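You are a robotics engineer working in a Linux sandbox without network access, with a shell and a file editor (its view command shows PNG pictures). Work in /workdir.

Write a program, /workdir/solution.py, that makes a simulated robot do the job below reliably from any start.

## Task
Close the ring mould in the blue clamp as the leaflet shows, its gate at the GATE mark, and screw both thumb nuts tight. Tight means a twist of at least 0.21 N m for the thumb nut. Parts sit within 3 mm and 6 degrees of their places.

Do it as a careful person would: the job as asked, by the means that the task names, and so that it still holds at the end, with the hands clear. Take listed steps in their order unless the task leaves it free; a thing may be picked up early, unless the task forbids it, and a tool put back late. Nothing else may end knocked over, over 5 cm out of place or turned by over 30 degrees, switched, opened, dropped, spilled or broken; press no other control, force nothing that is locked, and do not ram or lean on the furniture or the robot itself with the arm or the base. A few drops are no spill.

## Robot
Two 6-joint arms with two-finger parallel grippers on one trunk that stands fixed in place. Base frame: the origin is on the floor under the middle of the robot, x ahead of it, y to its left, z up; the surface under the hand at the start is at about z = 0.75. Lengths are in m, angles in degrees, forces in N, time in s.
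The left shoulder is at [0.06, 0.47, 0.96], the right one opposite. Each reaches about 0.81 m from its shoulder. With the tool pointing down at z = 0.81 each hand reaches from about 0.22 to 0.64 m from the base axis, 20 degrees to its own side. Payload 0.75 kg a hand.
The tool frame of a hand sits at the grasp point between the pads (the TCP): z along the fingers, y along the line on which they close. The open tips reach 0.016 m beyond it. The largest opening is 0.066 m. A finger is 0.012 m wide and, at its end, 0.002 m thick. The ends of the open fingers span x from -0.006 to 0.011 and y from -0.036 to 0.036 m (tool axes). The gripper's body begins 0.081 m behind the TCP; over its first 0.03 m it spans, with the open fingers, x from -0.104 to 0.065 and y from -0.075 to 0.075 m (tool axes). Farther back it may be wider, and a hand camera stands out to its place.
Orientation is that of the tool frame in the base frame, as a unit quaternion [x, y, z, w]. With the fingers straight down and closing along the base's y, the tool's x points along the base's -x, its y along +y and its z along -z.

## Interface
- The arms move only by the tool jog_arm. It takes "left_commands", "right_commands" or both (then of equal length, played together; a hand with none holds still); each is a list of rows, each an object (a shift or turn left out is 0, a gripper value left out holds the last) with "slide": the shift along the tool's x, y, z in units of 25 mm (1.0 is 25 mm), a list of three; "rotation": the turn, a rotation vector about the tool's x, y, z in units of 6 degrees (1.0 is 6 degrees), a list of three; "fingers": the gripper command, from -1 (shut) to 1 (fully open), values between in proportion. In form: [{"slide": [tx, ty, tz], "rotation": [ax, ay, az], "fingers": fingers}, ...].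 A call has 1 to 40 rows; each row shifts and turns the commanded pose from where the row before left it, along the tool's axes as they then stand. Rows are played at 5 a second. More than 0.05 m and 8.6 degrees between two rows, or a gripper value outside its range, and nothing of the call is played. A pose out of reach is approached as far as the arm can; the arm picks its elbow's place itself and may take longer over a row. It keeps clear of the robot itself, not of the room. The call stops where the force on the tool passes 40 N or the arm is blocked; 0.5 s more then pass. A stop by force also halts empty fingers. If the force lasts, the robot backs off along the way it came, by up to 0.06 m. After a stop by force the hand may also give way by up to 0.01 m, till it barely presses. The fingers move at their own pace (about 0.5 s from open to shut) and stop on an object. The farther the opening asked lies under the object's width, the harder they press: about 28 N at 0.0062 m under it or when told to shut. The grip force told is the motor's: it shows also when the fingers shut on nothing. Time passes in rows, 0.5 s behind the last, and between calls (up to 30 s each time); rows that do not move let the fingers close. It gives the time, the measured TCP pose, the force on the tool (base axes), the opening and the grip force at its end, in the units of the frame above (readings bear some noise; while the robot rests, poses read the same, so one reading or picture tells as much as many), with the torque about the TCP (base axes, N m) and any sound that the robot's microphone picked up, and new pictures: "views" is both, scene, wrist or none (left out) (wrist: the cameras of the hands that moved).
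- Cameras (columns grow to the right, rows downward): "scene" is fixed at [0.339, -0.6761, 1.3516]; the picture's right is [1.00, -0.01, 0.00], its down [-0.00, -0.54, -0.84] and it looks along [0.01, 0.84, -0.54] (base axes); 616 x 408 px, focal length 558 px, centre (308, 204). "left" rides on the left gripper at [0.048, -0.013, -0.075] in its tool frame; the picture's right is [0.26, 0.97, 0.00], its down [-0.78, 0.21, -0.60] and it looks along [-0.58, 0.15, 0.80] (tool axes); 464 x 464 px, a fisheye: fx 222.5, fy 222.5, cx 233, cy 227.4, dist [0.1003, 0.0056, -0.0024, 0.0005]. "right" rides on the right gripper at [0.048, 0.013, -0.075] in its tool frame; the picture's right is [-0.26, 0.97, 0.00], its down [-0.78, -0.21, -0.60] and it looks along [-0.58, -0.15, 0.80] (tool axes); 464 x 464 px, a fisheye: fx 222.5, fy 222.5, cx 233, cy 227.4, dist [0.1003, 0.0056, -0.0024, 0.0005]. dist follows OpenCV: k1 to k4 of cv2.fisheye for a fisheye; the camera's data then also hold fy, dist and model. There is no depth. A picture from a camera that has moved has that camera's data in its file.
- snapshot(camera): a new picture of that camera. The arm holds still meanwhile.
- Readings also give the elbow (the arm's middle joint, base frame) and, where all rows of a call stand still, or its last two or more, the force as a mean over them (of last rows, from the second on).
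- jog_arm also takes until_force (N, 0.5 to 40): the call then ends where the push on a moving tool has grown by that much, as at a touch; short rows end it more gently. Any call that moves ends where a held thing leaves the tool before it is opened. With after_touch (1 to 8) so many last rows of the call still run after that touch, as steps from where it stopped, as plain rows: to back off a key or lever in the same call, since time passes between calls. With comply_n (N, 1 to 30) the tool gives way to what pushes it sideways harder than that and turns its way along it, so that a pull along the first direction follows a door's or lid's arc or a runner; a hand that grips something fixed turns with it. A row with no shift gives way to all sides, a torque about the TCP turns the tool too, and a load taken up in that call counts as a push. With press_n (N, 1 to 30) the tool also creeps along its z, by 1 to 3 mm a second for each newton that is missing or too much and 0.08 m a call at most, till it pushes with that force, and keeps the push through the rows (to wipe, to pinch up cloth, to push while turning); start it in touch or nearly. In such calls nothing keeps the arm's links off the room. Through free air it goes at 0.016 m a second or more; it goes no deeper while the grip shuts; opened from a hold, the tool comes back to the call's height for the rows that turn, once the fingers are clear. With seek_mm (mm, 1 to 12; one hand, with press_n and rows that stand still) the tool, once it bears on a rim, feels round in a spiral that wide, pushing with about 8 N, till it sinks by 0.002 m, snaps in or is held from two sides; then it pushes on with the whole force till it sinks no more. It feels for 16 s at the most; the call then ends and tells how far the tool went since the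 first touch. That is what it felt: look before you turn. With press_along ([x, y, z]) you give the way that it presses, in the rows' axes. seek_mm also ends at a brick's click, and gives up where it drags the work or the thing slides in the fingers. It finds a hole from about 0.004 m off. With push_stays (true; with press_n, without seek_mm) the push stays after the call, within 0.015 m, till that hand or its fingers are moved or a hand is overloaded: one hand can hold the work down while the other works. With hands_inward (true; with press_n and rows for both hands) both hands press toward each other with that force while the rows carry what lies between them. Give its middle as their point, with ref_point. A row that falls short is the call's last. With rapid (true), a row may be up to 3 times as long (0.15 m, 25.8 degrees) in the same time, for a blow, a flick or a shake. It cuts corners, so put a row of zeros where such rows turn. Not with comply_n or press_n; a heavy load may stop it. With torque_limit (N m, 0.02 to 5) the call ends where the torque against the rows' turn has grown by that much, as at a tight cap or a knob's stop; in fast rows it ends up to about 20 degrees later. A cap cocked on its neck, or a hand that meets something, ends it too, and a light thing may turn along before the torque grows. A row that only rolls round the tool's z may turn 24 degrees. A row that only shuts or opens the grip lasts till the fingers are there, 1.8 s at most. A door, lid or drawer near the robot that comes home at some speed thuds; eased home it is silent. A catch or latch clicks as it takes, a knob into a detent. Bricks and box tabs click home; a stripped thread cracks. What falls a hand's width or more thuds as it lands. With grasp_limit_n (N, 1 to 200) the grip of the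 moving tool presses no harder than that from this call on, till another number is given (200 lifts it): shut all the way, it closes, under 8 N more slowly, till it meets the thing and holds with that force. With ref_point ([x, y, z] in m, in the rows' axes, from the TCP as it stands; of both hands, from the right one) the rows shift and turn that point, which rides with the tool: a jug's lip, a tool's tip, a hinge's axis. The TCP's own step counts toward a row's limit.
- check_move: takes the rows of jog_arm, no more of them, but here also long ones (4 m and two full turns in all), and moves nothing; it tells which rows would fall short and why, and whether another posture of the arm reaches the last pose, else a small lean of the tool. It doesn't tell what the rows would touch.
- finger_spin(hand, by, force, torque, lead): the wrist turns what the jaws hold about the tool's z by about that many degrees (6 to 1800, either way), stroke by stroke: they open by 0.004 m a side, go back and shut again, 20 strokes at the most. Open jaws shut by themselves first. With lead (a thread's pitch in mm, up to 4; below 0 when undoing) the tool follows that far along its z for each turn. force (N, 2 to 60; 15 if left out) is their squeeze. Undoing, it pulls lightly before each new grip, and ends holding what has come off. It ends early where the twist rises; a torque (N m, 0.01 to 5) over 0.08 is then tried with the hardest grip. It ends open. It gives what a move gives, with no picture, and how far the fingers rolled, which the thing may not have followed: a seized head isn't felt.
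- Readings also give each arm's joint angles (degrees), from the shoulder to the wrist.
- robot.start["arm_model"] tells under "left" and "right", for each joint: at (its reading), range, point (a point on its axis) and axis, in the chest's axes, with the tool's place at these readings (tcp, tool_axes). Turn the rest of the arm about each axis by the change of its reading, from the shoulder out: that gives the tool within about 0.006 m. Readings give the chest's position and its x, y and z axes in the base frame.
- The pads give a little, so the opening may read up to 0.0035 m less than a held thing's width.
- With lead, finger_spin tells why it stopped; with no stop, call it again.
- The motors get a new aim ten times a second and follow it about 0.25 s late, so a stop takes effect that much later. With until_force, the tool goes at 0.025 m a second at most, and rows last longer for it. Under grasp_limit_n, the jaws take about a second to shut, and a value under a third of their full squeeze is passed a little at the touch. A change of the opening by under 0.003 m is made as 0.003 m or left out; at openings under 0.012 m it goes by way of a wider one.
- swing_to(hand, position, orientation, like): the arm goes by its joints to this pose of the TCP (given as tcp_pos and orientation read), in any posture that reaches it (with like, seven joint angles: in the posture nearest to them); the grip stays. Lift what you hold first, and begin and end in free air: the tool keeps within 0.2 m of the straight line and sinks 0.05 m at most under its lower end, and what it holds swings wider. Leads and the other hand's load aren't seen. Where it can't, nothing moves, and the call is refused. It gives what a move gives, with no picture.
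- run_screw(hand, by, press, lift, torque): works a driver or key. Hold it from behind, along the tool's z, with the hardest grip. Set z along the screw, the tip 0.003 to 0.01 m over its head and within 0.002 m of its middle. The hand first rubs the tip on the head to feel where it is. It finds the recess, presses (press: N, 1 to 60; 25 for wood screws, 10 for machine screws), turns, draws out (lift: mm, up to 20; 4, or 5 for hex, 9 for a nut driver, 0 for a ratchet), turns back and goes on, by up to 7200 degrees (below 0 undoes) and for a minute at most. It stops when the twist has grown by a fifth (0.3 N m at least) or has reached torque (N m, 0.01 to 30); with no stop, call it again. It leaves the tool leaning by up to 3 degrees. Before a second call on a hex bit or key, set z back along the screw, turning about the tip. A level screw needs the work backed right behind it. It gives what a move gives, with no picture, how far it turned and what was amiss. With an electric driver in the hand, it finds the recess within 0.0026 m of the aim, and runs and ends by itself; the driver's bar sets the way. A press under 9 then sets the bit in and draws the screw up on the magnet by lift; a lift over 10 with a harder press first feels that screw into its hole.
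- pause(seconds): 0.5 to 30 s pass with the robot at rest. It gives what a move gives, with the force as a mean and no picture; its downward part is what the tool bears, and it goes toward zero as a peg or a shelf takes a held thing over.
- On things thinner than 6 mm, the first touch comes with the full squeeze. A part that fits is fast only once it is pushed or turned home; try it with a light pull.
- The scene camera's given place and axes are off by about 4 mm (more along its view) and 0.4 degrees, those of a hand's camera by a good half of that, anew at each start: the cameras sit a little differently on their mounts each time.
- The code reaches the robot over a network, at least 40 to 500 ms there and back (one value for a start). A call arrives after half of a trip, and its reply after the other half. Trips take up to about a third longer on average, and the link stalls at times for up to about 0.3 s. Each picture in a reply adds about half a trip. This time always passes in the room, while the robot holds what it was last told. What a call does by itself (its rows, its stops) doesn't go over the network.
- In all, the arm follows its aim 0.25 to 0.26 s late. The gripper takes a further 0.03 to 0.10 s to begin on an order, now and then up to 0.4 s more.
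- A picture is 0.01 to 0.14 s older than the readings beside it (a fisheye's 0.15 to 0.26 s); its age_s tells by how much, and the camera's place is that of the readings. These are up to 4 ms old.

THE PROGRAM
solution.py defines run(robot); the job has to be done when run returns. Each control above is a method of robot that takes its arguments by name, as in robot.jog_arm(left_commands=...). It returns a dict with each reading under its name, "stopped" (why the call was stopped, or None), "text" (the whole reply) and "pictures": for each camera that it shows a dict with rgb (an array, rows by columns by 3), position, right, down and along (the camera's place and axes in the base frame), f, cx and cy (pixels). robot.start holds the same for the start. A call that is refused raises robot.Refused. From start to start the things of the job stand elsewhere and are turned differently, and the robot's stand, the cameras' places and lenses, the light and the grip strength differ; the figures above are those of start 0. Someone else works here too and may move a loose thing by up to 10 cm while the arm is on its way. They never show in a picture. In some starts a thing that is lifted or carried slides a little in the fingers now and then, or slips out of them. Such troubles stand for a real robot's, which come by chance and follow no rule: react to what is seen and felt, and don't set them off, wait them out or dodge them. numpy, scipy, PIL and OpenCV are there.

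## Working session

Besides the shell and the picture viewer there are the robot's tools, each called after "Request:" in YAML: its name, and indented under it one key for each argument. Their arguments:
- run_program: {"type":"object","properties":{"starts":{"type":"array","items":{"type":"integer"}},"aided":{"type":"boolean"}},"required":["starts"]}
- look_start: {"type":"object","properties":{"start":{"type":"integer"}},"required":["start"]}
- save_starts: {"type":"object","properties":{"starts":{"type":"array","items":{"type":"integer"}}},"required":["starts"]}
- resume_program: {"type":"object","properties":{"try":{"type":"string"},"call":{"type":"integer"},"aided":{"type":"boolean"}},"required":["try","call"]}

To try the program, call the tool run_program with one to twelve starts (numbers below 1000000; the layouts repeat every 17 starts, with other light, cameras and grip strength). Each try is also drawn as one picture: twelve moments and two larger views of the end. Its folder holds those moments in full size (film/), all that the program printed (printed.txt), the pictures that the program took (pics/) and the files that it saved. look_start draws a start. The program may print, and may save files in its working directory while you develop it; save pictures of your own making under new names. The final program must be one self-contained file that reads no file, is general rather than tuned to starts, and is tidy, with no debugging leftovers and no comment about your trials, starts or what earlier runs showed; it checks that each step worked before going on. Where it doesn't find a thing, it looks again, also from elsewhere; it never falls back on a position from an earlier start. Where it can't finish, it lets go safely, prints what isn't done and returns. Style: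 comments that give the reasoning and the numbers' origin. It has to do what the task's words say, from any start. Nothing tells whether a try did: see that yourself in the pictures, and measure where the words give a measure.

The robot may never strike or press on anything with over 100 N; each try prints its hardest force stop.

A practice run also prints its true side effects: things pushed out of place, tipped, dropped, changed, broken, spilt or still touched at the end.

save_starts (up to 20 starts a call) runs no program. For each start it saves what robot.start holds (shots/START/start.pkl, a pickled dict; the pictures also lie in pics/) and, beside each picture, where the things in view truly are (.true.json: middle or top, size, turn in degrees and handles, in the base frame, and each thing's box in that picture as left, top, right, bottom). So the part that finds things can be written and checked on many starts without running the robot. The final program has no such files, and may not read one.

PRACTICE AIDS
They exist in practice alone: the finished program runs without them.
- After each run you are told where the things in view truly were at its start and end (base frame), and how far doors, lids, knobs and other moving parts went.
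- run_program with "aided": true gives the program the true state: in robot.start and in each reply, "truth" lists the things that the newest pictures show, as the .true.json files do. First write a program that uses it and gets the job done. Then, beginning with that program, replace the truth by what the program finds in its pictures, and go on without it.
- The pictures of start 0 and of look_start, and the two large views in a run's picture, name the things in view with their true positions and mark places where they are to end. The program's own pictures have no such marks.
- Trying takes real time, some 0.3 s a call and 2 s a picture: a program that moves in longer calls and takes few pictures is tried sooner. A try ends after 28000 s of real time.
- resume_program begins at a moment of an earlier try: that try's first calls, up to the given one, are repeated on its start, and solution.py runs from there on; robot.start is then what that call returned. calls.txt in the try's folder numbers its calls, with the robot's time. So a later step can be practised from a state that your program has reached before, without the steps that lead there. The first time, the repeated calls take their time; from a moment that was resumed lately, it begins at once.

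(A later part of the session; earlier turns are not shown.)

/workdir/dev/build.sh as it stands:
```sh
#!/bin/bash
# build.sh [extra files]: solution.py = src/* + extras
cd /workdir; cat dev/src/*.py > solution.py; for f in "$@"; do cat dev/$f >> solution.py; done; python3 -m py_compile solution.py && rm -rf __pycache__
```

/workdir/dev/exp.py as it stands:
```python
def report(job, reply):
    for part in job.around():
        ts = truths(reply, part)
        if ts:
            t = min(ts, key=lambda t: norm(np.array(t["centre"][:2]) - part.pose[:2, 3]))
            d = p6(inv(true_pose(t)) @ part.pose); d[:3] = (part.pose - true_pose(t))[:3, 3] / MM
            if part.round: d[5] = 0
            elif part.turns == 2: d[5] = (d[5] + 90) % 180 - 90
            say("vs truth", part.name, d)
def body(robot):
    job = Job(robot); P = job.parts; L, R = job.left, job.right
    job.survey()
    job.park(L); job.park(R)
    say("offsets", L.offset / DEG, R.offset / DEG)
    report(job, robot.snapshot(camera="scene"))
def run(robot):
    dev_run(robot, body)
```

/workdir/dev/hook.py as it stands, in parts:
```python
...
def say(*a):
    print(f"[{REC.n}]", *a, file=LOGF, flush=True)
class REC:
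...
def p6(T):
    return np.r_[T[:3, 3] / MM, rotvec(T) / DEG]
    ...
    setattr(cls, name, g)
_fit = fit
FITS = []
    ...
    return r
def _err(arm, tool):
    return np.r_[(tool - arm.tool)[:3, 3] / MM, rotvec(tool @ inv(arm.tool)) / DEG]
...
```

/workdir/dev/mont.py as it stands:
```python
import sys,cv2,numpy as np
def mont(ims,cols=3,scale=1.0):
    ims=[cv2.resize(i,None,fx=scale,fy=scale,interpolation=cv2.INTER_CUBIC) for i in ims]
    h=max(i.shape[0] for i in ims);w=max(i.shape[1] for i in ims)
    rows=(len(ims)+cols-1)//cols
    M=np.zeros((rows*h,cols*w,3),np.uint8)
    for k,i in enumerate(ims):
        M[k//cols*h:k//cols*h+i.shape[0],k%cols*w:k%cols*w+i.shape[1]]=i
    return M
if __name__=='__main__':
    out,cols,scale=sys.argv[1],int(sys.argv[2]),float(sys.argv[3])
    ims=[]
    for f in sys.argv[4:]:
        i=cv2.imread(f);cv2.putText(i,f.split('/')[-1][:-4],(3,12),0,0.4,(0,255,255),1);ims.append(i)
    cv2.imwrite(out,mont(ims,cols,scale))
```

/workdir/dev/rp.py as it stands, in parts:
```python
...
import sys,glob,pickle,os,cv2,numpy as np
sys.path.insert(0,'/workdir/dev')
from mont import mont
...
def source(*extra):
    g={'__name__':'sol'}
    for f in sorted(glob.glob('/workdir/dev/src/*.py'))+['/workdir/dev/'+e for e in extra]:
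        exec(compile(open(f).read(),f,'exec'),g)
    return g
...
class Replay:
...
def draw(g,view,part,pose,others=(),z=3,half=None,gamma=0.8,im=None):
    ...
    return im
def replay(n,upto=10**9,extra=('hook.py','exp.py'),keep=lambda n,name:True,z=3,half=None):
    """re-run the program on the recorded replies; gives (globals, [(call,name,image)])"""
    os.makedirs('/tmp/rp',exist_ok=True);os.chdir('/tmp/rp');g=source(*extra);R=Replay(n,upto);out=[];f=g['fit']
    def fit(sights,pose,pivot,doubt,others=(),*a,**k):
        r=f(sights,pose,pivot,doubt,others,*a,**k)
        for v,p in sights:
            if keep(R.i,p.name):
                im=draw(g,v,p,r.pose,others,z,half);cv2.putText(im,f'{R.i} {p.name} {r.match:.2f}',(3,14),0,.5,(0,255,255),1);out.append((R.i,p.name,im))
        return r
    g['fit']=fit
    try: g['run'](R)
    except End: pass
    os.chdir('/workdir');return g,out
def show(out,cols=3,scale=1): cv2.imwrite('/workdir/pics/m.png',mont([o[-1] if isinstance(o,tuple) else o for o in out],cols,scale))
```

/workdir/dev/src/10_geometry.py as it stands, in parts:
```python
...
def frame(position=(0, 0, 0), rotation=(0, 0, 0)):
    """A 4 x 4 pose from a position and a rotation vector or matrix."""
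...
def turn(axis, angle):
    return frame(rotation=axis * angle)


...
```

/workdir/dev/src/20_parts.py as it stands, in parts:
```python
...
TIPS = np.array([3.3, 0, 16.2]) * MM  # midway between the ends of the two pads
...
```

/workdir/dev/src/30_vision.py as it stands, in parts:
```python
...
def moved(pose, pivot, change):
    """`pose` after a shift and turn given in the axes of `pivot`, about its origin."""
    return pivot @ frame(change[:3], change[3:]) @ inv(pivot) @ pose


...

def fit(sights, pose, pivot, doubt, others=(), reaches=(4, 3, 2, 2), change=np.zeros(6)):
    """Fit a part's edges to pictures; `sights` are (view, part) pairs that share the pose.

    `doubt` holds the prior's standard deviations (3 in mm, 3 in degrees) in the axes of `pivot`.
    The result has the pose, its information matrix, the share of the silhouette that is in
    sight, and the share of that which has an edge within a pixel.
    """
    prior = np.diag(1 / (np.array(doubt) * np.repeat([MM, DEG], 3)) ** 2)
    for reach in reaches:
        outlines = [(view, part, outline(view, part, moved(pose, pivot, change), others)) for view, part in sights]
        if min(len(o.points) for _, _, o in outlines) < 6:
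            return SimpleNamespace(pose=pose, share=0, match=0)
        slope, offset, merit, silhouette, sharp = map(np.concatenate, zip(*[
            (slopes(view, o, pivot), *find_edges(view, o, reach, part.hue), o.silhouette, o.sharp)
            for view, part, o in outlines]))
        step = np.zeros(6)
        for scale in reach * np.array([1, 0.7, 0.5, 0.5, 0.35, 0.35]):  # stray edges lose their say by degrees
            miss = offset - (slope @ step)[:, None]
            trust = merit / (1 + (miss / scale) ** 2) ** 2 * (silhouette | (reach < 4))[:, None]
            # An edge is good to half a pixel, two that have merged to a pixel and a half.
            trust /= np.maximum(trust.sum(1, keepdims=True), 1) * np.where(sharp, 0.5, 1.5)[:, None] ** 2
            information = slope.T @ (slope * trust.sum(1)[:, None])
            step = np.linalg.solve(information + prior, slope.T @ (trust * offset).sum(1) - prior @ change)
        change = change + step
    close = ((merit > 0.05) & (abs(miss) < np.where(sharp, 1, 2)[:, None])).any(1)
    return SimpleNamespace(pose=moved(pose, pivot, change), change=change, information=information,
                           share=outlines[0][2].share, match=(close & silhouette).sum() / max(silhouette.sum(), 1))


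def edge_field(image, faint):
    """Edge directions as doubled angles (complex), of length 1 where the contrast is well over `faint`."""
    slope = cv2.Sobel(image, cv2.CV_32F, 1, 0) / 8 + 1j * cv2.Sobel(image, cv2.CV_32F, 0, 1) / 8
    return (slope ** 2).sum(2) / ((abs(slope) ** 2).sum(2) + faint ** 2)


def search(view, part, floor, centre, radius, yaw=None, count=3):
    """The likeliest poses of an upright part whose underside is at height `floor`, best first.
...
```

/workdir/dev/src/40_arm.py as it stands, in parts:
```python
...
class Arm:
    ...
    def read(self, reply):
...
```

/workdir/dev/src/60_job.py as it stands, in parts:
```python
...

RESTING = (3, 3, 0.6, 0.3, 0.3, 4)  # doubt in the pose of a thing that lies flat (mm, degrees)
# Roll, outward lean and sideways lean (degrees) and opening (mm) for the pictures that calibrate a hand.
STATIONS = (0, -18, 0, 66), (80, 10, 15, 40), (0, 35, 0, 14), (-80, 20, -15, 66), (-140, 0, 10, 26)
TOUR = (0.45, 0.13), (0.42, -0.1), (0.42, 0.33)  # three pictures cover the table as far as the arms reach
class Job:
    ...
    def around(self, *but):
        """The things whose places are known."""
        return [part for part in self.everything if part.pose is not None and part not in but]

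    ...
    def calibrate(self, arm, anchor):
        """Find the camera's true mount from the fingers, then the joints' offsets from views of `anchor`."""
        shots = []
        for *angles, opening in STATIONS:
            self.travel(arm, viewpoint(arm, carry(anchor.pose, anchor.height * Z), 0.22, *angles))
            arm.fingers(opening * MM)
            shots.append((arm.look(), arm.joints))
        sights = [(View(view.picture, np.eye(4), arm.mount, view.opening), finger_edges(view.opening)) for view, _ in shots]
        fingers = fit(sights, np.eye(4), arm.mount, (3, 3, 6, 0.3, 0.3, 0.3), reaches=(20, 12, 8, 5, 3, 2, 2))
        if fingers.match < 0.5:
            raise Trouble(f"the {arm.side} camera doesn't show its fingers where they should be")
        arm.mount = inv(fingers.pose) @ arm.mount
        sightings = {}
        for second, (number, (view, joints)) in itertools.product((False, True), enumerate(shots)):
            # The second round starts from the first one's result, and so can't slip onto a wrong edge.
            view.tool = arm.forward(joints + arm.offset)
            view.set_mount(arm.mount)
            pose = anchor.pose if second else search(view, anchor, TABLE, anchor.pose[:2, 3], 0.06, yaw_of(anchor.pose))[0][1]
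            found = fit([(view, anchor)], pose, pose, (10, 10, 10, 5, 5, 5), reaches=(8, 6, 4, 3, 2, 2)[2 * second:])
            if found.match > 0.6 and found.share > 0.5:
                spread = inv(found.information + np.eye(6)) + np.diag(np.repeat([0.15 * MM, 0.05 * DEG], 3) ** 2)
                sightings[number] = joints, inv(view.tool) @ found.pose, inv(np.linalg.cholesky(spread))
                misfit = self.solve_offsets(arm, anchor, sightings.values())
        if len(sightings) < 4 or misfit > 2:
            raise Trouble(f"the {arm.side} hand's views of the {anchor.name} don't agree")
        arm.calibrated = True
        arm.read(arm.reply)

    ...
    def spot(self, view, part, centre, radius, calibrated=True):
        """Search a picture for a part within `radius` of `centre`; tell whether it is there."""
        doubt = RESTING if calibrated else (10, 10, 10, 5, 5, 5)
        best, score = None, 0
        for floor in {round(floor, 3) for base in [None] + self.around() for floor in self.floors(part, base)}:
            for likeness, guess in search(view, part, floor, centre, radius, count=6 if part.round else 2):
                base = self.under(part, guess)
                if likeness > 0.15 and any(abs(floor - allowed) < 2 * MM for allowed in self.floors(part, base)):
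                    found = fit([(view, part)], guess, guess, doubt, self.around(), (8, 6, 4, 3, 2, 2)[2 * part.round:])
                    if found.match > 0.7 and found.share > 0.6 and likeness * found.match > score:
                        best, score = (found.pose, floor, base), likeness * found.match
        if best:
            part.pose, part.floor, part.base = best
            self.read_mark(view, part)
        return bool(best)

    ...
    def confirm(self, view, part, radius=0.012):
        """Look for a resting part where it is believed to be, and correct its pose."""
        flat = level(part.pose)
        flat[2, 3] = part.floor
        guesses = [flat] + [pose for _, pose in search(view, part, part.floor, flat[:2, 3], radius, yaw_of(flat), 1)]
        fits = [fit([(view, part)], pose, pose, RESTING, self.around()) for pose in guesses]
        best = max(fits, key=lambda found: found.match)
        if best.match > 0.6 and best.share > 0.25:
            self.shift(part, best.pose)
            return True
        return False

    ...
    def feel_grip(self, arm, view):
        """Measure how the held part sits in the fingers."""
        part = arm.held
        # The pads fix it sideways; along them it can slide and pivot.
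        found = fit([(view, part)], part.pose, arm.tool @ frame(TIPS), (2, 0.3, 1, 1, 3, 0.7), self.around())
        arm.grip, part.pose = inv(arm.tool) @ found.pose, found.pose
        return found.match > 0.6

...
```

```bash
cd /workdir; cat $(ls -d runs/* | tail -1)/dev.log | grep -v "line \|fingers" | cut -c1-150
```

```text
[3]   fit clamp share 0.89 match 0.97 [ 1.23 -1.03 -4.33  2.84 -2.68  0.02]
[3]   fit clamp share 0.87 match 0.45 [-10.72  -4.13  -7.58   2.05  -1.48  -0.72]
[3] spot clamp True [ 529.38   59.17  745.67    3.67    4.55 -170.89]
[18]   fit clamp share 0.98 match 1.00 [ 0.45 -0.02 -1.22 -2.43  2.03  0.01]
[18] solve 1 0.22 [-0.    0.02 -0.01 -3.01 -0.61 -0.48]
[18]   fit clamp share 0.98 match 1.00 [ 0.38  0.66 -0.11  0.92  0.25 -0.34]
[18] solve 2 0.64 [-0.    0.2  -0.49 -3.06  0.28  0.76]
[18]   fit clamp share 0.85 match 0.96 [-1.48  1.69 -0.97  0.04 -0.03 -0.04]
[18] solve 3 0.88 [ 0.   -0.14  0.18 -3.04 -0.31  0.82]
[18]   fit clamp share 0.90 match 0.99 [-0.4  -0.05 -0.12 -0.33  0.13  0.37]
[18] solve 4 1.16 [ 0.   -0.15  0.17 -3.05 -0.25  0.81]
[18]   fit clamp share 0.73 match 1.00 [ 0.   -0.36  0.27  0.29 -0.12 -0.07]
[18] solve 5 1.12 [ 0.   -0.17  0.22 -3.07 -0.3   0.85]
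[18]   fit clamp share 0.98 match 1.00 [ 0.18 -0.13  0.29 -0.37  0.    0.1 ]
[18] solve 5 1.12 [ 0.   -0.16  0.21 -3.06 -0.3   0.85]
[18]   fit clamp share 0.98 match 1.00 [ 0.4   0.26  0.2   0.3   0.04 -0.14]
[18] solve 5 1.12 [ 0.   -0.16  0.21 -3.06 -0.3   0.85]
[18]   fit clamp share 0.85 match 0.96 [-0.37  0.27 -0.55  0.18  0.17  0.02]
[18] solve 5 1.12 [-0.   -0.16  0.21 -3.06 -0.29  0.85]
[18]   fit clamp share 0.90 match 0.99 [-0.26  0.02 -0.03 -0.33  0.12  0.3 ]
[18] solve 5 1.12 [-0.   -0.16  0.21 -3.06 -0.29  0.85]
[18]   fit clamp share 0.73 match 1.00 [-0.   -0.22  0.19  0.3  -0.13 -0.08]
[18] solve 5 1.12 [-0.   -0.16  0.21 -3.06 -0.29  0.85]
[18] calibrate left [-0.   -0.16  0.21 -3.06 -0.29  0.85] [ 514.1    40.89  750.     -0.     -0.   -171.72] [ 47.8  -12.49 -76.63]
[20]   fit fittings board share 0.49 match 0.51 [ 1.49  2.51  0.    0.01 -0.    0.47]
[20] spot fittings board False 
[22]   fit fittings board share 0.75 match 0.99 [-2.77 -1.28 -1.42  0.29 -0.06  0.89]
[22]   fit fittings board share 0.61 match 0.29 [-0.57  1.01 -0.1   0.01  0.1   0.69]
[22] spot fittings board True [ 426.29 -156.01  748.58    0.24    0.25  114.89]
[38]   fit fittings board share 1.00 match 1.00 [ 0.63 -0.3  -1.69 -0.7   2.08 -0.05]
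[38] solve 1 0.16 [ 0.   -0.11 -0.05  2.09  0.36 -0.41]
[38]   fit fittings board share 0.95 match 0.97 [ 2.8  -0.21 -1.22 -0.6   2.14 -0.15]
[38] solve 2 1.96 [ 0.   -0.51  0.59  3.07 -0.59  4.43]
[38]   fit fittings board share 0.83 match 0.96 [ 0.32  0.7   1.81  0.17 -2.73  1.95]
[38] solve 3 4.53 [ 0.   -0.13 -0.04  2.04  0.15  0.86]
[38]   fit fittings board share 1.00 match 0.90 [-0.07  0.04 -0.01 -0.23  0.05 -0.1 ]
[38] solve 4 4.10 [ 0.   -0.12 -0.04  2.03  0.15  0.86]
[38]   fit fittings board share 0.84 match 1.00 [-0.03  0.31 -0.3   0.12  0.34 -0.06]
[38] solve 5 3.70 [-0.   -0.14 -0.03  2.07  0.13  0.78]
[38]   fit fittings board share 1.00 match 1.00 [ 0.   -0.1  -0.11 -0.28  0.25  0.1 ]
[38] solve 5 3.71 [-0.   -0.14 -0.03  2.07  0.13  0.78]
[38]   fit fittings board share 0.95 match 0.96 [ 2.28 -0.02 -1.09 -0.49  2.04 -0.08]
[38] solve 5 3.71 [ 0.   -0.14 -0.03  2.07  0.13  0.78]
[38]   fit fittings board share 0.83 match 0.96 [-0.41 -0.13  0.34 -0.22 -0.   -0.02]
[38] solve 5 3.71 [ 0.   -0.14 -0.03  2.07  0.13  0.8 ]
[38]   fit fittings board share 1.00 match 0.90 [-0.05  0.06 -0.   -0.23  0.04 -0.05]
[38] solve 5 3.71 [ 0.   -0.14 -0.03  2.07  0.13  0.8 ]
[38]   fit fittings board share 0.84 match 1.00 [ 0.01  0.21 -0.15  0.09  0.3  -0.04]
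[38] solve 5 3.71 [-0.   -0.14 -0.03  2.07  0.13  0.8 ]
[38] Traceback (most recent call last):
    body(rec)
    ~~~~^^^^^
    job.survey()
    ~~~~~~~~~~^^
    self.calibrate(arm, anchor)
    ~~~~~~~~~~~~~~^^^^^^^^^^^^^
    r = f(*a, **k); say(name, *show(r, *a, **k)); return r
    raise Trouble(f"the {arm.side} hand's views of the {anchor.name} don't agree")
<run_path>.Trouble: the right hand's views of the fittings board don't agree

[38] cpu 9.124900027
```

```bash
cd /workdir; cat > /tmp/v.py <<'E'
import sys;sys.path.insert(0,'/workdir/dev')
from rp import *
g,out=replay('013',keep=lambda n,name:n==38 and name!='fingers',z=1)
show(out[5:10],3,1)
R=Replay('013')
for i,(nm,k,r) in enumerate(R.log[22:38]):
    print(i+23,{a:len(b) if isinstance(b,list) else b for a,b in k.items()},np.array(r['right_joint angles']),r['t'])
E
python3 /tmp/v.py
```

```text
kdir/dev/src/60_job.py", line 83, in calibrate
    raise Trouble(f"the {arm.side} hand's views of the {anchor.name} don't agree")
sol.Trouble: the right hand's views of the fittings board don't agree

23 {'left_commands': 18} [ 26.  -13.6   0.  126.2   0.2  67.   26.1] 65.4
24 {'right_commands': 17} [40.3 49.2  0.  45.4 -0.3 98.3  0.2] 69.6
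25 {'right_commands': 2} [40.4 49.2  0.  45.4 -0.3 98.3  0.2] 70.8
26 {'right_commands': 1, 'views': 'wrist'} [40.4 49.2  0.  45.3 -0.3 98.3  0.2] 71.8
27 {'right_commands': 21} [ 30.4  21.4   0.   95.2  19.1  57.5 -98.5] 77.1
28 {'right_commands': 2} [ 30.2  21.3   0.   95.2  19.6  57.5 -99. ] 78.5
29 {'right_commands': 1, 'views': 'wrist'} [ 30.2  21.3   0.   95.3  19.6  57.5 -99.1] 79.5
30 {'right_commands': 21} [ 40.4   4.5   0.  126.7  -0.2  16.3  -0.2] 84.8
31 {'right_commands': 2} [ 40.5   4.5   0.  126.7  -0.7  16.4   0.3] 86.2
32 {'right_commands': 1, 'views': 'wrist'} [ 40.5   4.5   0.  126.7  -0.7  16.4   0.3] 87.2
33 {'right_commands': 23} [ 51.7  12.6   0.  111.4 -26.5  41.4 106. ] 92.9
34 {'right_commands': 2} [ 51.7  12.7   0.  111.3 -26.6  41.6 106.2] 94.5
35 {'right_commands': 1, 'views': 'wrist'} [ 51.7  12.7   0.  111.2 -26.6  41.6 106.2] 95.5
36 {'right_commands': 14} [ 33.3  28.9   0.   80.3  10.6  72.5 128.5] 99.3
37 {'right_commands': 2} [ 33.2  29.    0.   80.3  10.7  72.5 128.5] 100.8
38 {'right_commands': 1, 'views': 'wrist'} [ 33.2  29.    0.   80.2  10.7  72.5 128.5] 101.8
```

View /workdir/pics/m.png

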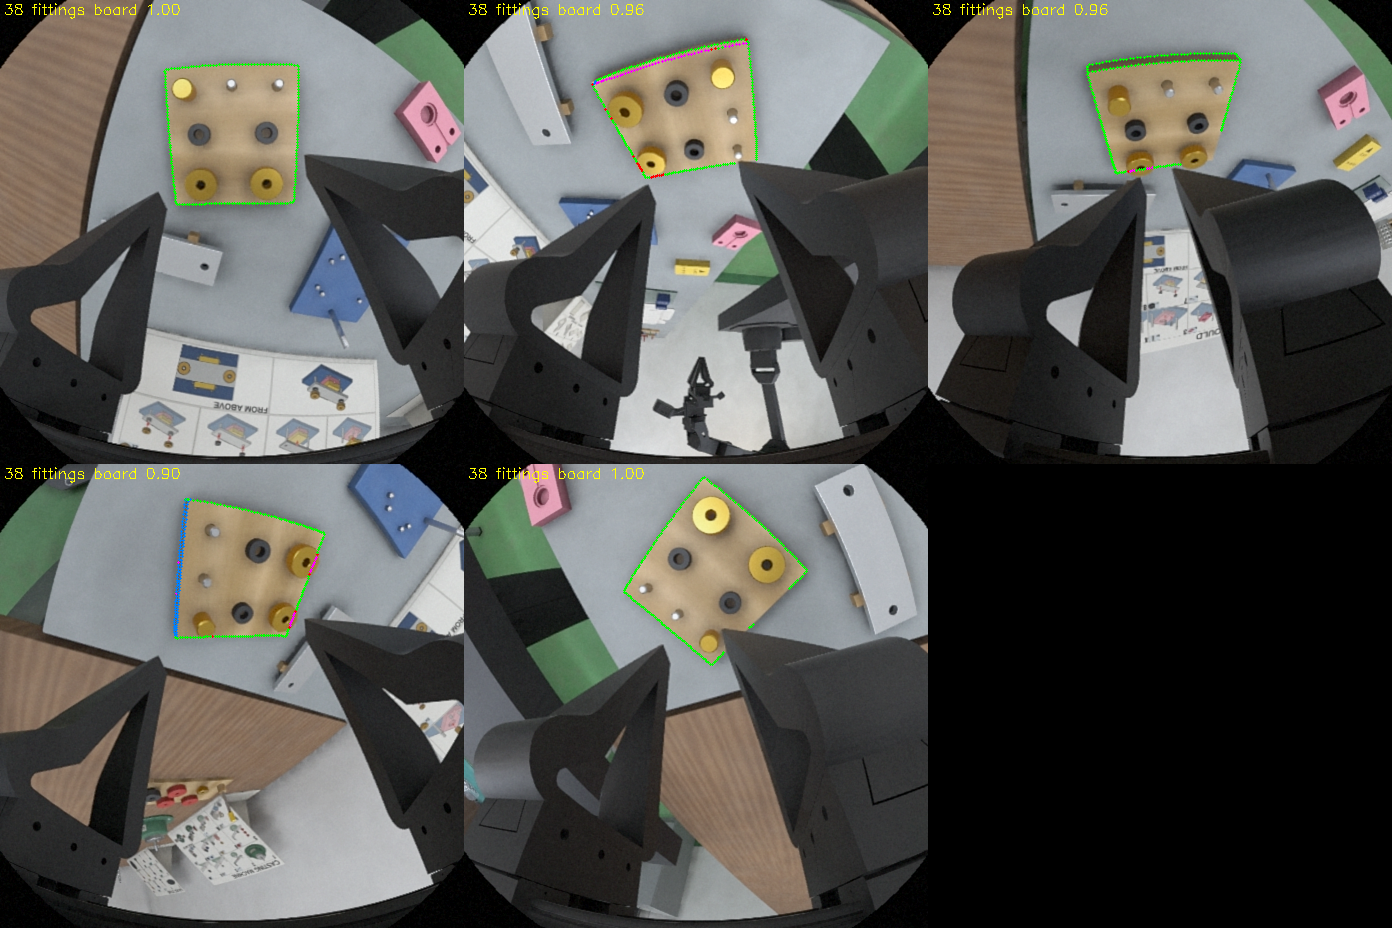

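```bash
cd /workdir; cat > /tmp/v.py <<'E'
import sys;sys.path.insert(0,'/workdir/dev')
from rp import *
import rp
keep={}
os.chdir('/tmp/rp');g=source('hook.py','exp.py');R=Replay('013');f=g['fit'];L=[]
def fit(sights,pose,pivot,doubt,others=(),*a,**k):
    r=f(sights,pose,pivot,doubt,others,*a,**k);L.append((sights[0],pose,r));return r
g['fit']=fit
try:g['run'](R)
except End:pass
(v,p),pose,r=L[-4]
show([draw(g,v,p,pose,z=3,half=330),draw(g,v,p,r.pose,z=3,half=330)],2)
E
python3 /tmp/v.py >/dev/null
```

```text
(no output)
```

View /workdir/pics/m.png

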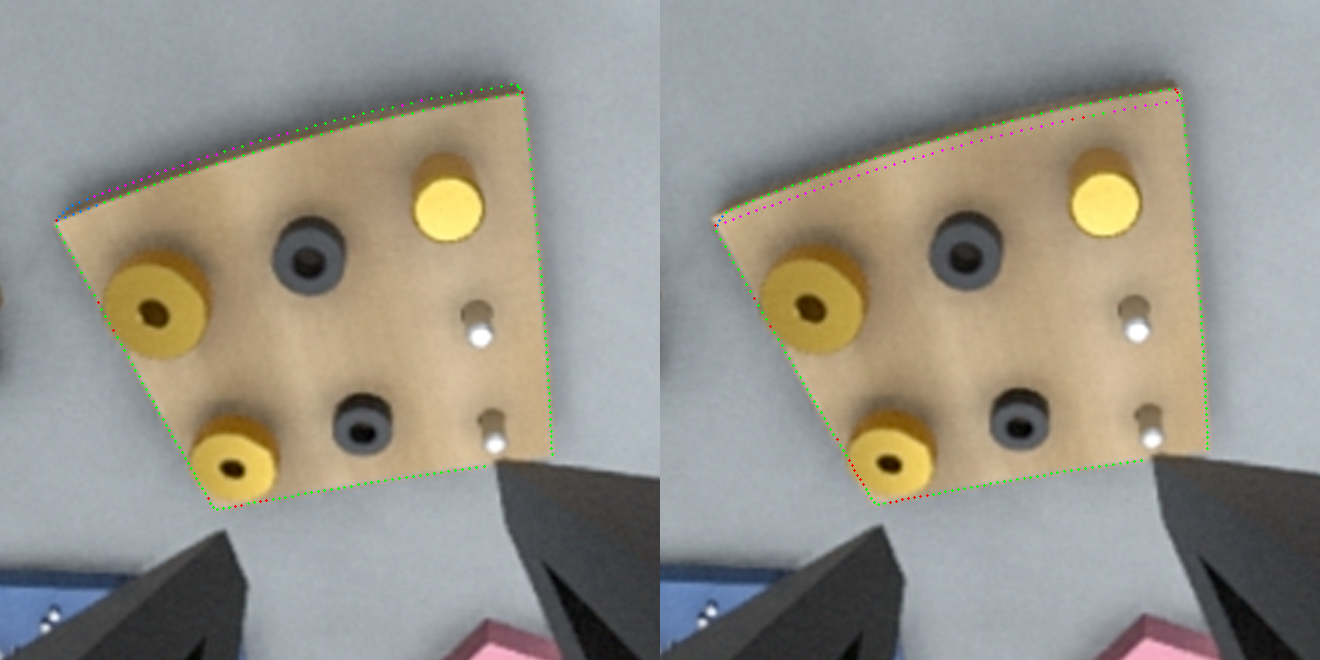

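```bash
cd /workdir; python3 - <<'E'
p='dev/src/30_vision.py';s=open(p).read()
s=s.replace("""def fit(sights, pose, pivot, doubt, others=(), reaches=(4, 3, 2, 2), change=np.zeros(6)):""","""def fit(sights, pose, pivot, doubt, others, reaches):""")
s=s.replace("""    The result has the pose, its information matrix, the share of the silhouette that is in
    sight, and the share of that which has an edge within a pixel.
    \"\"\"
""","""    Edges are sought within each of `reaches` (px) in turn. The result has the pose, its
    information matrix, the `share` of the silhouette that is in sight, the part of that which
    has an edge within a pixel (`match`), and a `score` over all edges to rank fits by.
    \"\"\"
    change = np.zeros(6)
""")
s=s.replace("SimpleNamespace(pose=pose, share=0, match=0)","SimpleNamespace(pose=pose, share=0, match=0, score=0)")
s=s.replace("""    return SimpleNamespace(pose=moved(pose, pivot, change), change=change, information=information,
                           share=outlines[0][2].share, match=(close & silhouette).sum() / max(silhouette.sum(), 1))
""","""    return SimpleNamespace(pose=moved(pose, pivot, change), change=change, information=information,
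                           share=outlines[0][2].share, match=(close & silhouette).sum() / max(silhouette.sum(), 1),
                           score=(np.sqrt(merit) / (1 + (miss / 0.7) ** 2)).max(1).mean())


def best_fit(view, part, guesses, doubt, others, pivot=None):
    \"\"\"The best of a wide and a narrow fit from each guess: the wide one may slip onto a stronger edge nearby.\"\"\"
    return max((fit([(view, part)], pose, pose if pivot is None else pivot, doubt, others, reaches)
                for pose in guesses for reaches in ((3, 2, 2) if part.round else (7, 5, 4, 3, 2, 2), (2, 2))),
               key=lambda found: found.score)
""")
open(p,'w').write(s)
p='dev/src/60_job.py';s=open(p).read()
s=s.replace("""(3, 3, 6, 0.3, 0.3, 0.3), reaches=(20, 12, 8, 5, 3, 2, 2))""","""(3, 3, 6, 0.3, 0.3, 0.3), (), (20, 12, 8, 5, 3, 2, 2))""")
s=s.replace("""            found = fit([(view, anchor)], pose, pose, (10, 10, 10, 5, 5, 5), reaches=(8, 6, 4, 3, 2, 2)[2 * second:])
""","""            found = best_fit(view, anchor, [pose], FREE, ())
""")
s=s.replace("""        doubt = RESTING if calibrated else (10, 10, 10, 5, 5, 5)
""","")
s=s.replace("""fit([(view, part)], guess, guess, doubt, self.around(), (8, 6, 4, 3, 2, 2)[2 * part.round:])""","""best_fit(view, part, [guess], RESTING if calibrated else FREE, self.around())""")
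s=s.replace("""        fits = [fit([(view, part)], pose, pose, RESTING, self.around()) for pose in guesses]
        best = max(fits, key=lambda found: found.match)
""","""        best = best_fit(view, part, guesses, RESTING, self.around())
""")
s=s.replace("""fit([(view, part)], part.pose, arm.tool @ frame(TIPS), (2, 0.3, 1, 1, 3, 0.7), self.around())""","""best_fit(view, part, [part.pose], (2, 0.3, 1, 1, 3, 0.7), self.around(), arm.tool @ frame(TIPS))""")
s=s.replace("""lies flat (mm, degrees)
""","""lies flat (mm, degrees)
FREE = (10, 10, 10, 5, 5, 5)  # the same, seen by a hand that isn't calibrated
""")
open(p,'w').write(s)
p='dev/hook.py';s=open(p).read()
a=s.index("_fit = fit");b=s.index("def _err")
s=s[:a]+'''_best = best_fit
FITS = []
def best_fit(view, part, guesses, *a):
    r = _best(view, part, guesses, *a)
    say("  fit", part.name, f"share {r.share:.2f} match {r.match:.2f} score {r.score:.2f}", p6(inv(guesses[0]) @ r.pose))
    FITS.append((REC.n, part.name, view.eye, r.pose, r.match))
    return r
'''+s[b:]
open(p,'w').write(s)
p='dev/rp.py';s=open(p).read()
a=s.index("def replay(");b=s.index("def show(")
s=s[:a]+'''def replay(n,upto=10**9,extra=('hook.py','exp.py'),keep=lambda n,name:True,z=3,half=None):
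    """re-run the program on the recorded replies; gives (globals, [(call,name,image)])"""
    os.makedirs('/tmp/rp',exist_ok=True);os.chdir('/tmp/rp');g=source(*extra);R=Replay(n,upto);out=[];f=g['best_fit']
    def fit(v,p,guesses,doubt,others,*a):
        r=f(v,p,guesses,doubt,others,*a)
        if keep(R.i,p.name):
            im=draw(g,v,p,r.pose,others,z,half);cv2.putText(im,f'{R.i} {p.name} {r.match:.2f}',(3,14),0,.5,(0,255,255),1);out.append((R.i,p.name,im))
        return r
    g['best_fit']=fit
    try: g['run'](R)
    except End: pass
    os.chdir('/workdir');return g,out
'''+s[b:]
open(p,'w').write(s)
E
cat > dev/re.sh <<'E'
#!/bin/bash
# replay a run offline with current sources; log in /tmp/rp/dev.log
cd /workdir; python3 -c "
import sys;sys.path.insert(0,'/workdir/dev')
from rp import *
replay('$1',keep=lambda *a:False)"
E
chmod +x dev/re.sh; dev/re.sh 013; grep "^\[38" /tmp/rp/dev.log | tail -12;  dev/build.sh hook.py exp.py
```

```text
[38]   fit fittings board share 1.00 match 1.00 score 0.97 [ 0.07 -0.07 -0.05 -0.24  0.26  0.09]
[38] solve 5 0.82 [ 0.   -0.13 -0.04  2.07  0.17  0.8 ]
[38]   fit fittings board share 0.95 match 0.86 score 0.80 [ 0.06  0.05 -0.02  0.21  0.18  0.08]
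[38] solve 5 0.82 [-0.   -0.13 -0.04  2.07  0.17  0.8 ]
[38]   fit fittings board share 0.83 match 0.96 score 0.91 [-0.32 -0.16  0.26 -0.19 -0.01 -0.02]
[38] solve 5 0.82 [ 0.   -0.13 -0.04  2.07  0.17  0.8 ]
[38]   fit fittings board share 1.00 match 0.90 score 0.85 [-0.07 -0.01 -0.03 -0.2   0.06 -0.07]
[38] solve 5 0.82 [-0.   -0.13 -0.04  2.07  0.17  0.8 ]
[38]   fit fittings board share 0.84 match 1.00 score 0.98 [ 0.12  0.24 -0.13  0.12  0.31 -0.04]
[38] solve 5 0.82 [-0.   -0.13 -0.04  2.07  0.17  0.8 ]
[38] calibrate right [-0.   -0.13 -0.04  2.07  0.17  0.8 ] [ 432.09 -142.24  750.      0.      0.    115.81] [ 44.2   12.02 -73.03]
[38] cpu 9.963492227
```

Request:
run_program:
  starts: [9,7]
  aided: true

```text
start 9: the program ran to its end; ended at 201 s after 62 calls; force stops 0; side effects: none; picture: runs/014_start9/film.png
truly, at the start (base frame, m): mould clamp middle [0.52, 0.051, 0.788], turned -171.0 degrees; pink mould half middle [0.32, 0.03, 0.758], turned 166.0 degrees; brass core middle [0.415, -0.202, 0.772], turned -64.0 degrees; yellow mould half middle [0.362, 0.186, 0.758], turned -82.0 degrees; pressure plate middle [0.581, -0.175, 0.766], turned -81.0 degrees; locating pin middle [0.378, -0.131, 0.766], turned -64.0 degrees; spacer middle [0.42, -0.122, 0.767], turned -64.0 degrees; locating pin middle [0.395, -0.167, 0.766], turned -64.0 degrees; spacer middle [0.446, -0.176, 0.767], turned -64.0 degrees; thumb nut middle [0.46, -0.103, 0.77], turned -64.0 degrees; thumb nut middle [0.486, -0.157, 0.77], turned -64.0 degrees; fittings board middle [0.435, -0.148, 0.756], turned -64.0 degrees; plate rest middle [0.581, -0.175, 0.756], turned -81.0 degrees
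truly, at the end (base frame, m): mould clamp middle [0.52, 0.051, 0.788], turned -171.0 degrees; pink mould half middle [0.32, 0.03, 0.758], turned 166.0 degrees; brass core middle [0.415, -0.202, 0.772], turned -64.0 degrees; yellow mould half middle [0.362, 0.186, 0.758], turned -82.0 degrees; pressure plate middle [0.581, -0.175, 0.766], turned -81.0 degrees; locating pin middle [0.378, -0.131, 0.766], turned -64.0 degrees; spacer middle [0.42, -0.122, 0.767], turned -64.0 degrees; locating pin middle [0.395, -0.167, 0.766], turned -64.0 degrees; spacer middle [0.446, -0.176, 0.767], turned -64.0 degrees; thumb nut middle [0.46, -0.103, 0.77], turned -64.0 degrees; thumb nut middle [0.486, -0.157, 0.77], turned -64.0 degrees; ring case middle [0.405, 0.435, 0.769], turned -94.0 degrees; ring case middle [0.405, 0.515, 0.769], turned -87.0 degrees; ring case middle [0.49, 0.435, 0.769], turned -89.0 degrees; pad middle [0.49, 0.475, 0.753], turned -90.0 degrees; ring case middle [0.49, 0.515, 0.769], turned -85.0 degrees

start 7: the program ran to its end; ended at 159 s after 56 calls; force stops 0; side effects: none; picture: runs/014_start7/film.png
truly, at the start (base frame, m): mould clamp middle [0.436, 0.131, 0.788], turned -16.0 degrees; pink mould half middle [0.484, 0.364, 0.758], turned -40.0 degrees; brass core middle [0.37, -0.097, 0.772], turned -90.0 degrees; yellow mould half middle [0.579, 0.101, 0.758], turned 101.0 degrees; pressure plate middle [0.561, -0.047, 0.766], turned -61.0 degrees; locating pin middle [0.367, -0.017, 0.766], turned -90.0 degrees; spacer middle [0.409, -0.027, 0.767], turned -90.0 degrees; locating pin middle [0.367, -0.057, 0.766], turned -90.0 degrees; spacer middle [0.409, -0.087, 0.767], turned -90.0 degrees;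 thumb nut middle [0.454, -0.026, 0.77], turned -90.0 degrees; thumb nut middle [0.454, -0.086, 0.77], turned -90.0 degrees; fittings board middle [0.412, -0.057, 0.756], turned -90.0 degrees; plate rest middle [0.561, -0.047, 0.756], turned -61.0 degrees; ring case middle [0.405, 0.485, 0.769], turned -94.0 degrees; counterweight middle [0.575, -0.531, 0.767], turned -90.0 degrees
truly, at the end (base frame, m): mould clamp middle [0.436, 0.131, 0.788], turned -16.0 degrees; pink mould half middle [0.484, 0.364, 0.758], turned -40.0 degrees; brass core middle [0.37, -0.097, 0.772], turned -90.0 degrees; yellow mould half middle [0.579, 0.101, 0.758], turned 101.0 degrees; pressure plate middle [0.561, -0.047, 0.766], turned -61.0 degrees; locating pin middle [0.367, -0.017, 0.766], turned -90.0 degrees; spacer middle [0.409, -0.027, 0.767], turned -90.0 degrees; locating pin middle [0.367, -0.057, 0.766], turned -90.0 degrees; spacer middle [0.409, -0.087, 0.767], turned -90.0 degrees; thumb nut middle [0.454, -0.026, 0.77], turned -90.0 degrees; ring case middle [0.405, 0.485, 0.769], turned -94.0 degrees; ring case middle [0.49, 0.485, 0.769], turned -89.0 degrees; pad middle [0.49, 0.525, 0.753], turned -90.0 degrees; ring case middle [0.575, 0.485, 0.769], turned -86.0 degrees; fittings board middle [0.412, -0.057, 0.756], turned -90.0 degrees; ring case middle [0.575, 0.565, 0.769], turned -93.0 degrees
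```

```bash
cd /workdir; for d in runs/014*; do cat $d/dev.log | grep -v "line \|fingers\|solve\|  fit" | cut -c1-150; done
```

```text
[3] spot clamp True [437.97 138.61 750.02   1.34  -0.87 -14.99]
[18] calibrate left [ 0.   -0.02  0.05 -1.41 -0.54  1.36] [434.65 127.71 750.     0.     0.   -16.36] [ 47.51 -12.75 -73.68]
[20] spot fittings board False 
[22] spot fittings board True [409.01 -58.97 748.09   0.24  -0.01  90.15]
[38] calibrate right [-0.   -0.21 -0.08  1.97  1.03 -0.32] [405.12 -52.27 750.     0.     0.    89.83] [ 48.19   9.9  -75.25]
[46] spot pressure plate False 
[46] spot brass core True [368.71 -97.15 761.99  -0.01  -0.01  -0.  ]
[46] spot thumb nut True [453.63 -89.04 761.95  -0.01  -0.05  -0.  ]
[46] spot thumb nut True [454.7  -28.64 761.79  -0.03  -0.04  -0.  ]
[46] spot spacer True [408.11 -87.89 762.15  -0.01  -0.02  -0.  ]
[46] spot spacer True [409.45 -27.91 761.8    0.    -0.01  -0.  ]
[46] spot locating pin True [367.02 -58.53 756.     0.01   0.01  -0.01]
[46] spot locating pin True [367.71 -18.16 756.01   0.     0.     0.  ]
[49] spot pressure plate True [ 319.58 -111.66  761.96   -0.04    0.03   90.36]
[51] spot pink half False 
[51] spot yellow half False 
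[51] spot clamp True [435.84 129.8  750.09   0.05   0.04 -16.15]
[53] spot pink half True [484.51 362.   750.15   0.16  -0.03 -39.36]
[53] spot yellow half True [579.66  98.92 750.03  -0.05  -0.06 101.06]
[55] offsets [ 0.28 -0.02  0.05 -1.41 -0.54  1.36] [-0.97 -0.21 -0.08  1.97  1.03 -0.32]
[56] vs truth clamp [-0.16 -1.2   0.09  0.04  0.05 -0.15]
[56] vs truth pink half [ 0.51 -2.    0.15  0.16  0.03  0.64]
[56] vs truth yellow half [ 0.66 -2.08  0.03 -0.07  0.    0.06]
[56] vs truth pressure plate [-241.42  -64.66   -0.04   -0.06    0.01  -28.64]
[56] vs truth fittings board [-0.04 -0.73 -1.98 -0.38 -0.18  0.39]
[56] vs truth brass core [-1.29 -0.15 -0.01 -0.   -0.01  0.  ]
[56] vs truth locating pin [ 0.02 -1.53 -0.   -0.    0.01  0.  ]
[56] vs truth locating pin [ 0.71 -1.16  0.01  0.    0.01  0.  ]
[56] vs truth spacer [-0.89 -0.89  0.15  0.01 -0.03  0.  ]
[56] vs truth spacer [ 0.45 -0.91 -0.2   0.01 -0.01  0.  ]
[56] vs truth thumb nut [-0.37 -3.04 -0.05  0.04 -0.04  0.  ]
[56] vs truth thumb nut [ 0.7  -2.64 -0.21  0.01 -0.05  0.  ]
[56] cpu 38.259007020999995
[3] spot clamp True [ 528.74   59.18  745.81    3.71    4.83 -170.87]
[18] calibrate left [ 0.   -0.2   0.26 -3.13 -0.26  0.92] [ 513.54   41.12  750.     -0.     -0.   -171.72] [ 47.8  -12.48 -76.64]
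[20] spot fittings board False 
[22] spot fittings board True [ 425.65 -156.49  748.81    0.15    0.22  114.8 ]
[38] calibrate right [-0.   -0.17  0.01  2.07  0.11  0.91] [ 432.27 -142.2   750.      0.      0.    115.67] [ 44.19  12.02 -73.03]
[48] spot pressure plate False 
[48] spot brass core True [ 415.94 -202.7   762.03    0.02   -0.04   -0.  ]
[48] spot thumb nut True [ 464.55 -109.26  762.03    0.01   -0.      0.01]
[48] spot thumb nut False 
[48] spot spacer True [ 447.1  -177.31  762.02   -0.     -0.02   -0.  ]
[48] spot spacer True [ 422.14 -122.85  761.98    0.01   -0.02   -0.  ]
[48] spot locating pin True [ 396.71 -166.35  755.98   -0.01    0.      0.  ]
[48] spot locating pin True [ 379.84 -129.79  755.95    0.     -0.01   -0.  ]
[51] spot pressure plate False 
[51] spot thumb nut False 
[54] spot pressure plate True [ 593.63 -183.16  750.06    0.05    0.01   96.29]
[54] spot thumb nut True [ 488.41 -158.34  761.94   -0.     -0.05   -0.  ]
[57] spot pink half False 
[57] spot yellow half False 
[57] spot clamp True [ 521.73   50.16  750.18    0.01    0.23 -170.52]
[59] spot pink half True [322.35  29.   749.84   0.05   0.1  166.43]
[59] spot yellow half True [362.87 185.06 750.04   0.03   0.04 -81.83]
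[61] offsets [ 1.16 -0.2   0.26 -3.13 -0.26  0.92] [-1.02 -0.17  0.01  2.07  0.11  0.91]
[62] vs truth clamp [ 1.73 -0.84  0.18 -0.15  0.02  0.48]
[62] vs truth pink half [ 2.35 -1.   -0.16  0.07 -0.02  0.43]
[62] vs truth yellow half [ 0.87 -0.94  0.04 -0.01  0.05  0.17]
[62] vs truth pressure plate [ 12.63  -8.16 -11.94   0.04   0.06  -2.71]
[62] vs truth brass core [ 0.94 -0.7   0.03  0.04 -0.02  0.  ]
[62] vs truth locating pin [ 1.71  0.65 -0.02 -0.01 -0.    0.  ]
[62] vs truth locating pin [ 1.84  1.21 -0.05  0.01 -0.01  0.  ]
[62] vs truth spacer [ 1.1  -1.31  0.02  0.01 -0.02  0.  ]
[62] vs truth spacer [ 2.14 -0.85 -0.02  0.02 -0.01  0.  ]
[62] vs truth thumb nut [ 4.55 -6.26  0.03  0.01  0.    0.  ]
[62] vs truth thumb nut [ 2.41 -1.34 -0.06  0.02 -0.04  0.  ]
[62] cpu 44.811066347
```

```bash
cd /workdir; cat > /tmp/v.py <<'E'
import sys;sys.path.insert(0,'/workdir/dev')
from rp import *
o=[]
for r in ('014_start7','014_start9'):
    g,out=replay(r,keep=lambda n,name:name=='pressure plate',z=1,upto=55)
    print([l.strip()[:90] for l in open('/tmp/rp/dev.log') if 'fit pressure' in l])
    seen=set()
    for n,nm,im in out:
        if n not in seen: o.append(im);seen.add(n)
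show(o,3,1)
E
python3 /tmp/v.py
```

```text
['[46]   fit pressure plate share 0.79 match 0.47 score 0.28 [-2.88 -0.06 -0.02 -0.    0.   ', '[46]   fit pressure plate share 0.59 match 0.28 score 0.16 [ 0.32  4.39  0.09  0.01  0.01 ', '[46]   fit pressure plate share 0.59 match 0.29 score 0.16 [ 0.81  2.62  0.05  0.   -0.   ', '[46]   fit pressure plate share 0.73 match 0.32 score 0.19 [ 0.51  1.78  0.05  0.    0.   ', '[49]   fit pressure plate share 0.61 match 0.72 score 0.40 [0.94 1.07 0.01 0.   0.04 0.35]', '[49]   fit pressure plate share 0.73 match 0.71 score 0.36 [ 2.16 -0.68 -0.06 -0.    0.02 ', '[49]   fit pressure plate share 0.63 match 0.72 score 0.41 [ 2.34  0.42 -0.04 -0.    0.04 ', '[49]   fit pressure plate share 0.71 match 0.70 score 0.36 [1.14 0.55 0.01 0.   0.04 0.37]']
['[48]   fit pressure plate share 0.36 match 0.40 score 0.33 [-2.9  -1.2  -0.05  0.02  0.01 ', '[48]   fit pressure plate share 0.35 match 0.32 score 0.33 [-4.14 -0.35  0.06 -0.    0.01 ', '[48]   fit pressure plate share 0.54 match 0.62 score 0.30 [ 0.03 -0.16 -0.12  0.04 -0.01 ', '[48]   fit pressure plate share 0.55 match 0.60 score 0.33 [-0.21  0.14  0.    0.02 -0.   ', '[51]   fit pressure plate share 0.71 match 0.57 score 0.37 [-0.92 -0.19  0.02 -0.02 -0.02 ', '[51]   fit pressure plate share 0.61 match 0.64 score 0.40 [ 2.38 -0.5  -0.08 -0.    0.02 ', '[51]   fit pressure plate share 0.61 match 0.67 score 0.40 [ 1.91  0.93 -0.04 -0.    0.02 ', '[51]   fit pressure plate share 0.71 match 0.66 score 0.39 [-0.26  1.21  0.03 -0.01 -0.01 ', '[54]   fit pressure plate share 0.63 match 0.95 score 0.60 [ 0.27 -3.71  0.06  0.04 -0.02 ', '[54]   fit pressure plate share 0.74 match 0.78 score 0.41 [ 3.08 -0.66 -0.08 -0.01  0.03 ', '[54]   fit pressure plate share 0.59 match 0.67 score 0.67 [-0.3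  -0.28  0.03 -0.05  0.01 ', '[54]   fit pressure plate share 0.70 match 0.57 score 0.45 [ 2.15  0.07 -0.   -0.06 -0.02 ']
```

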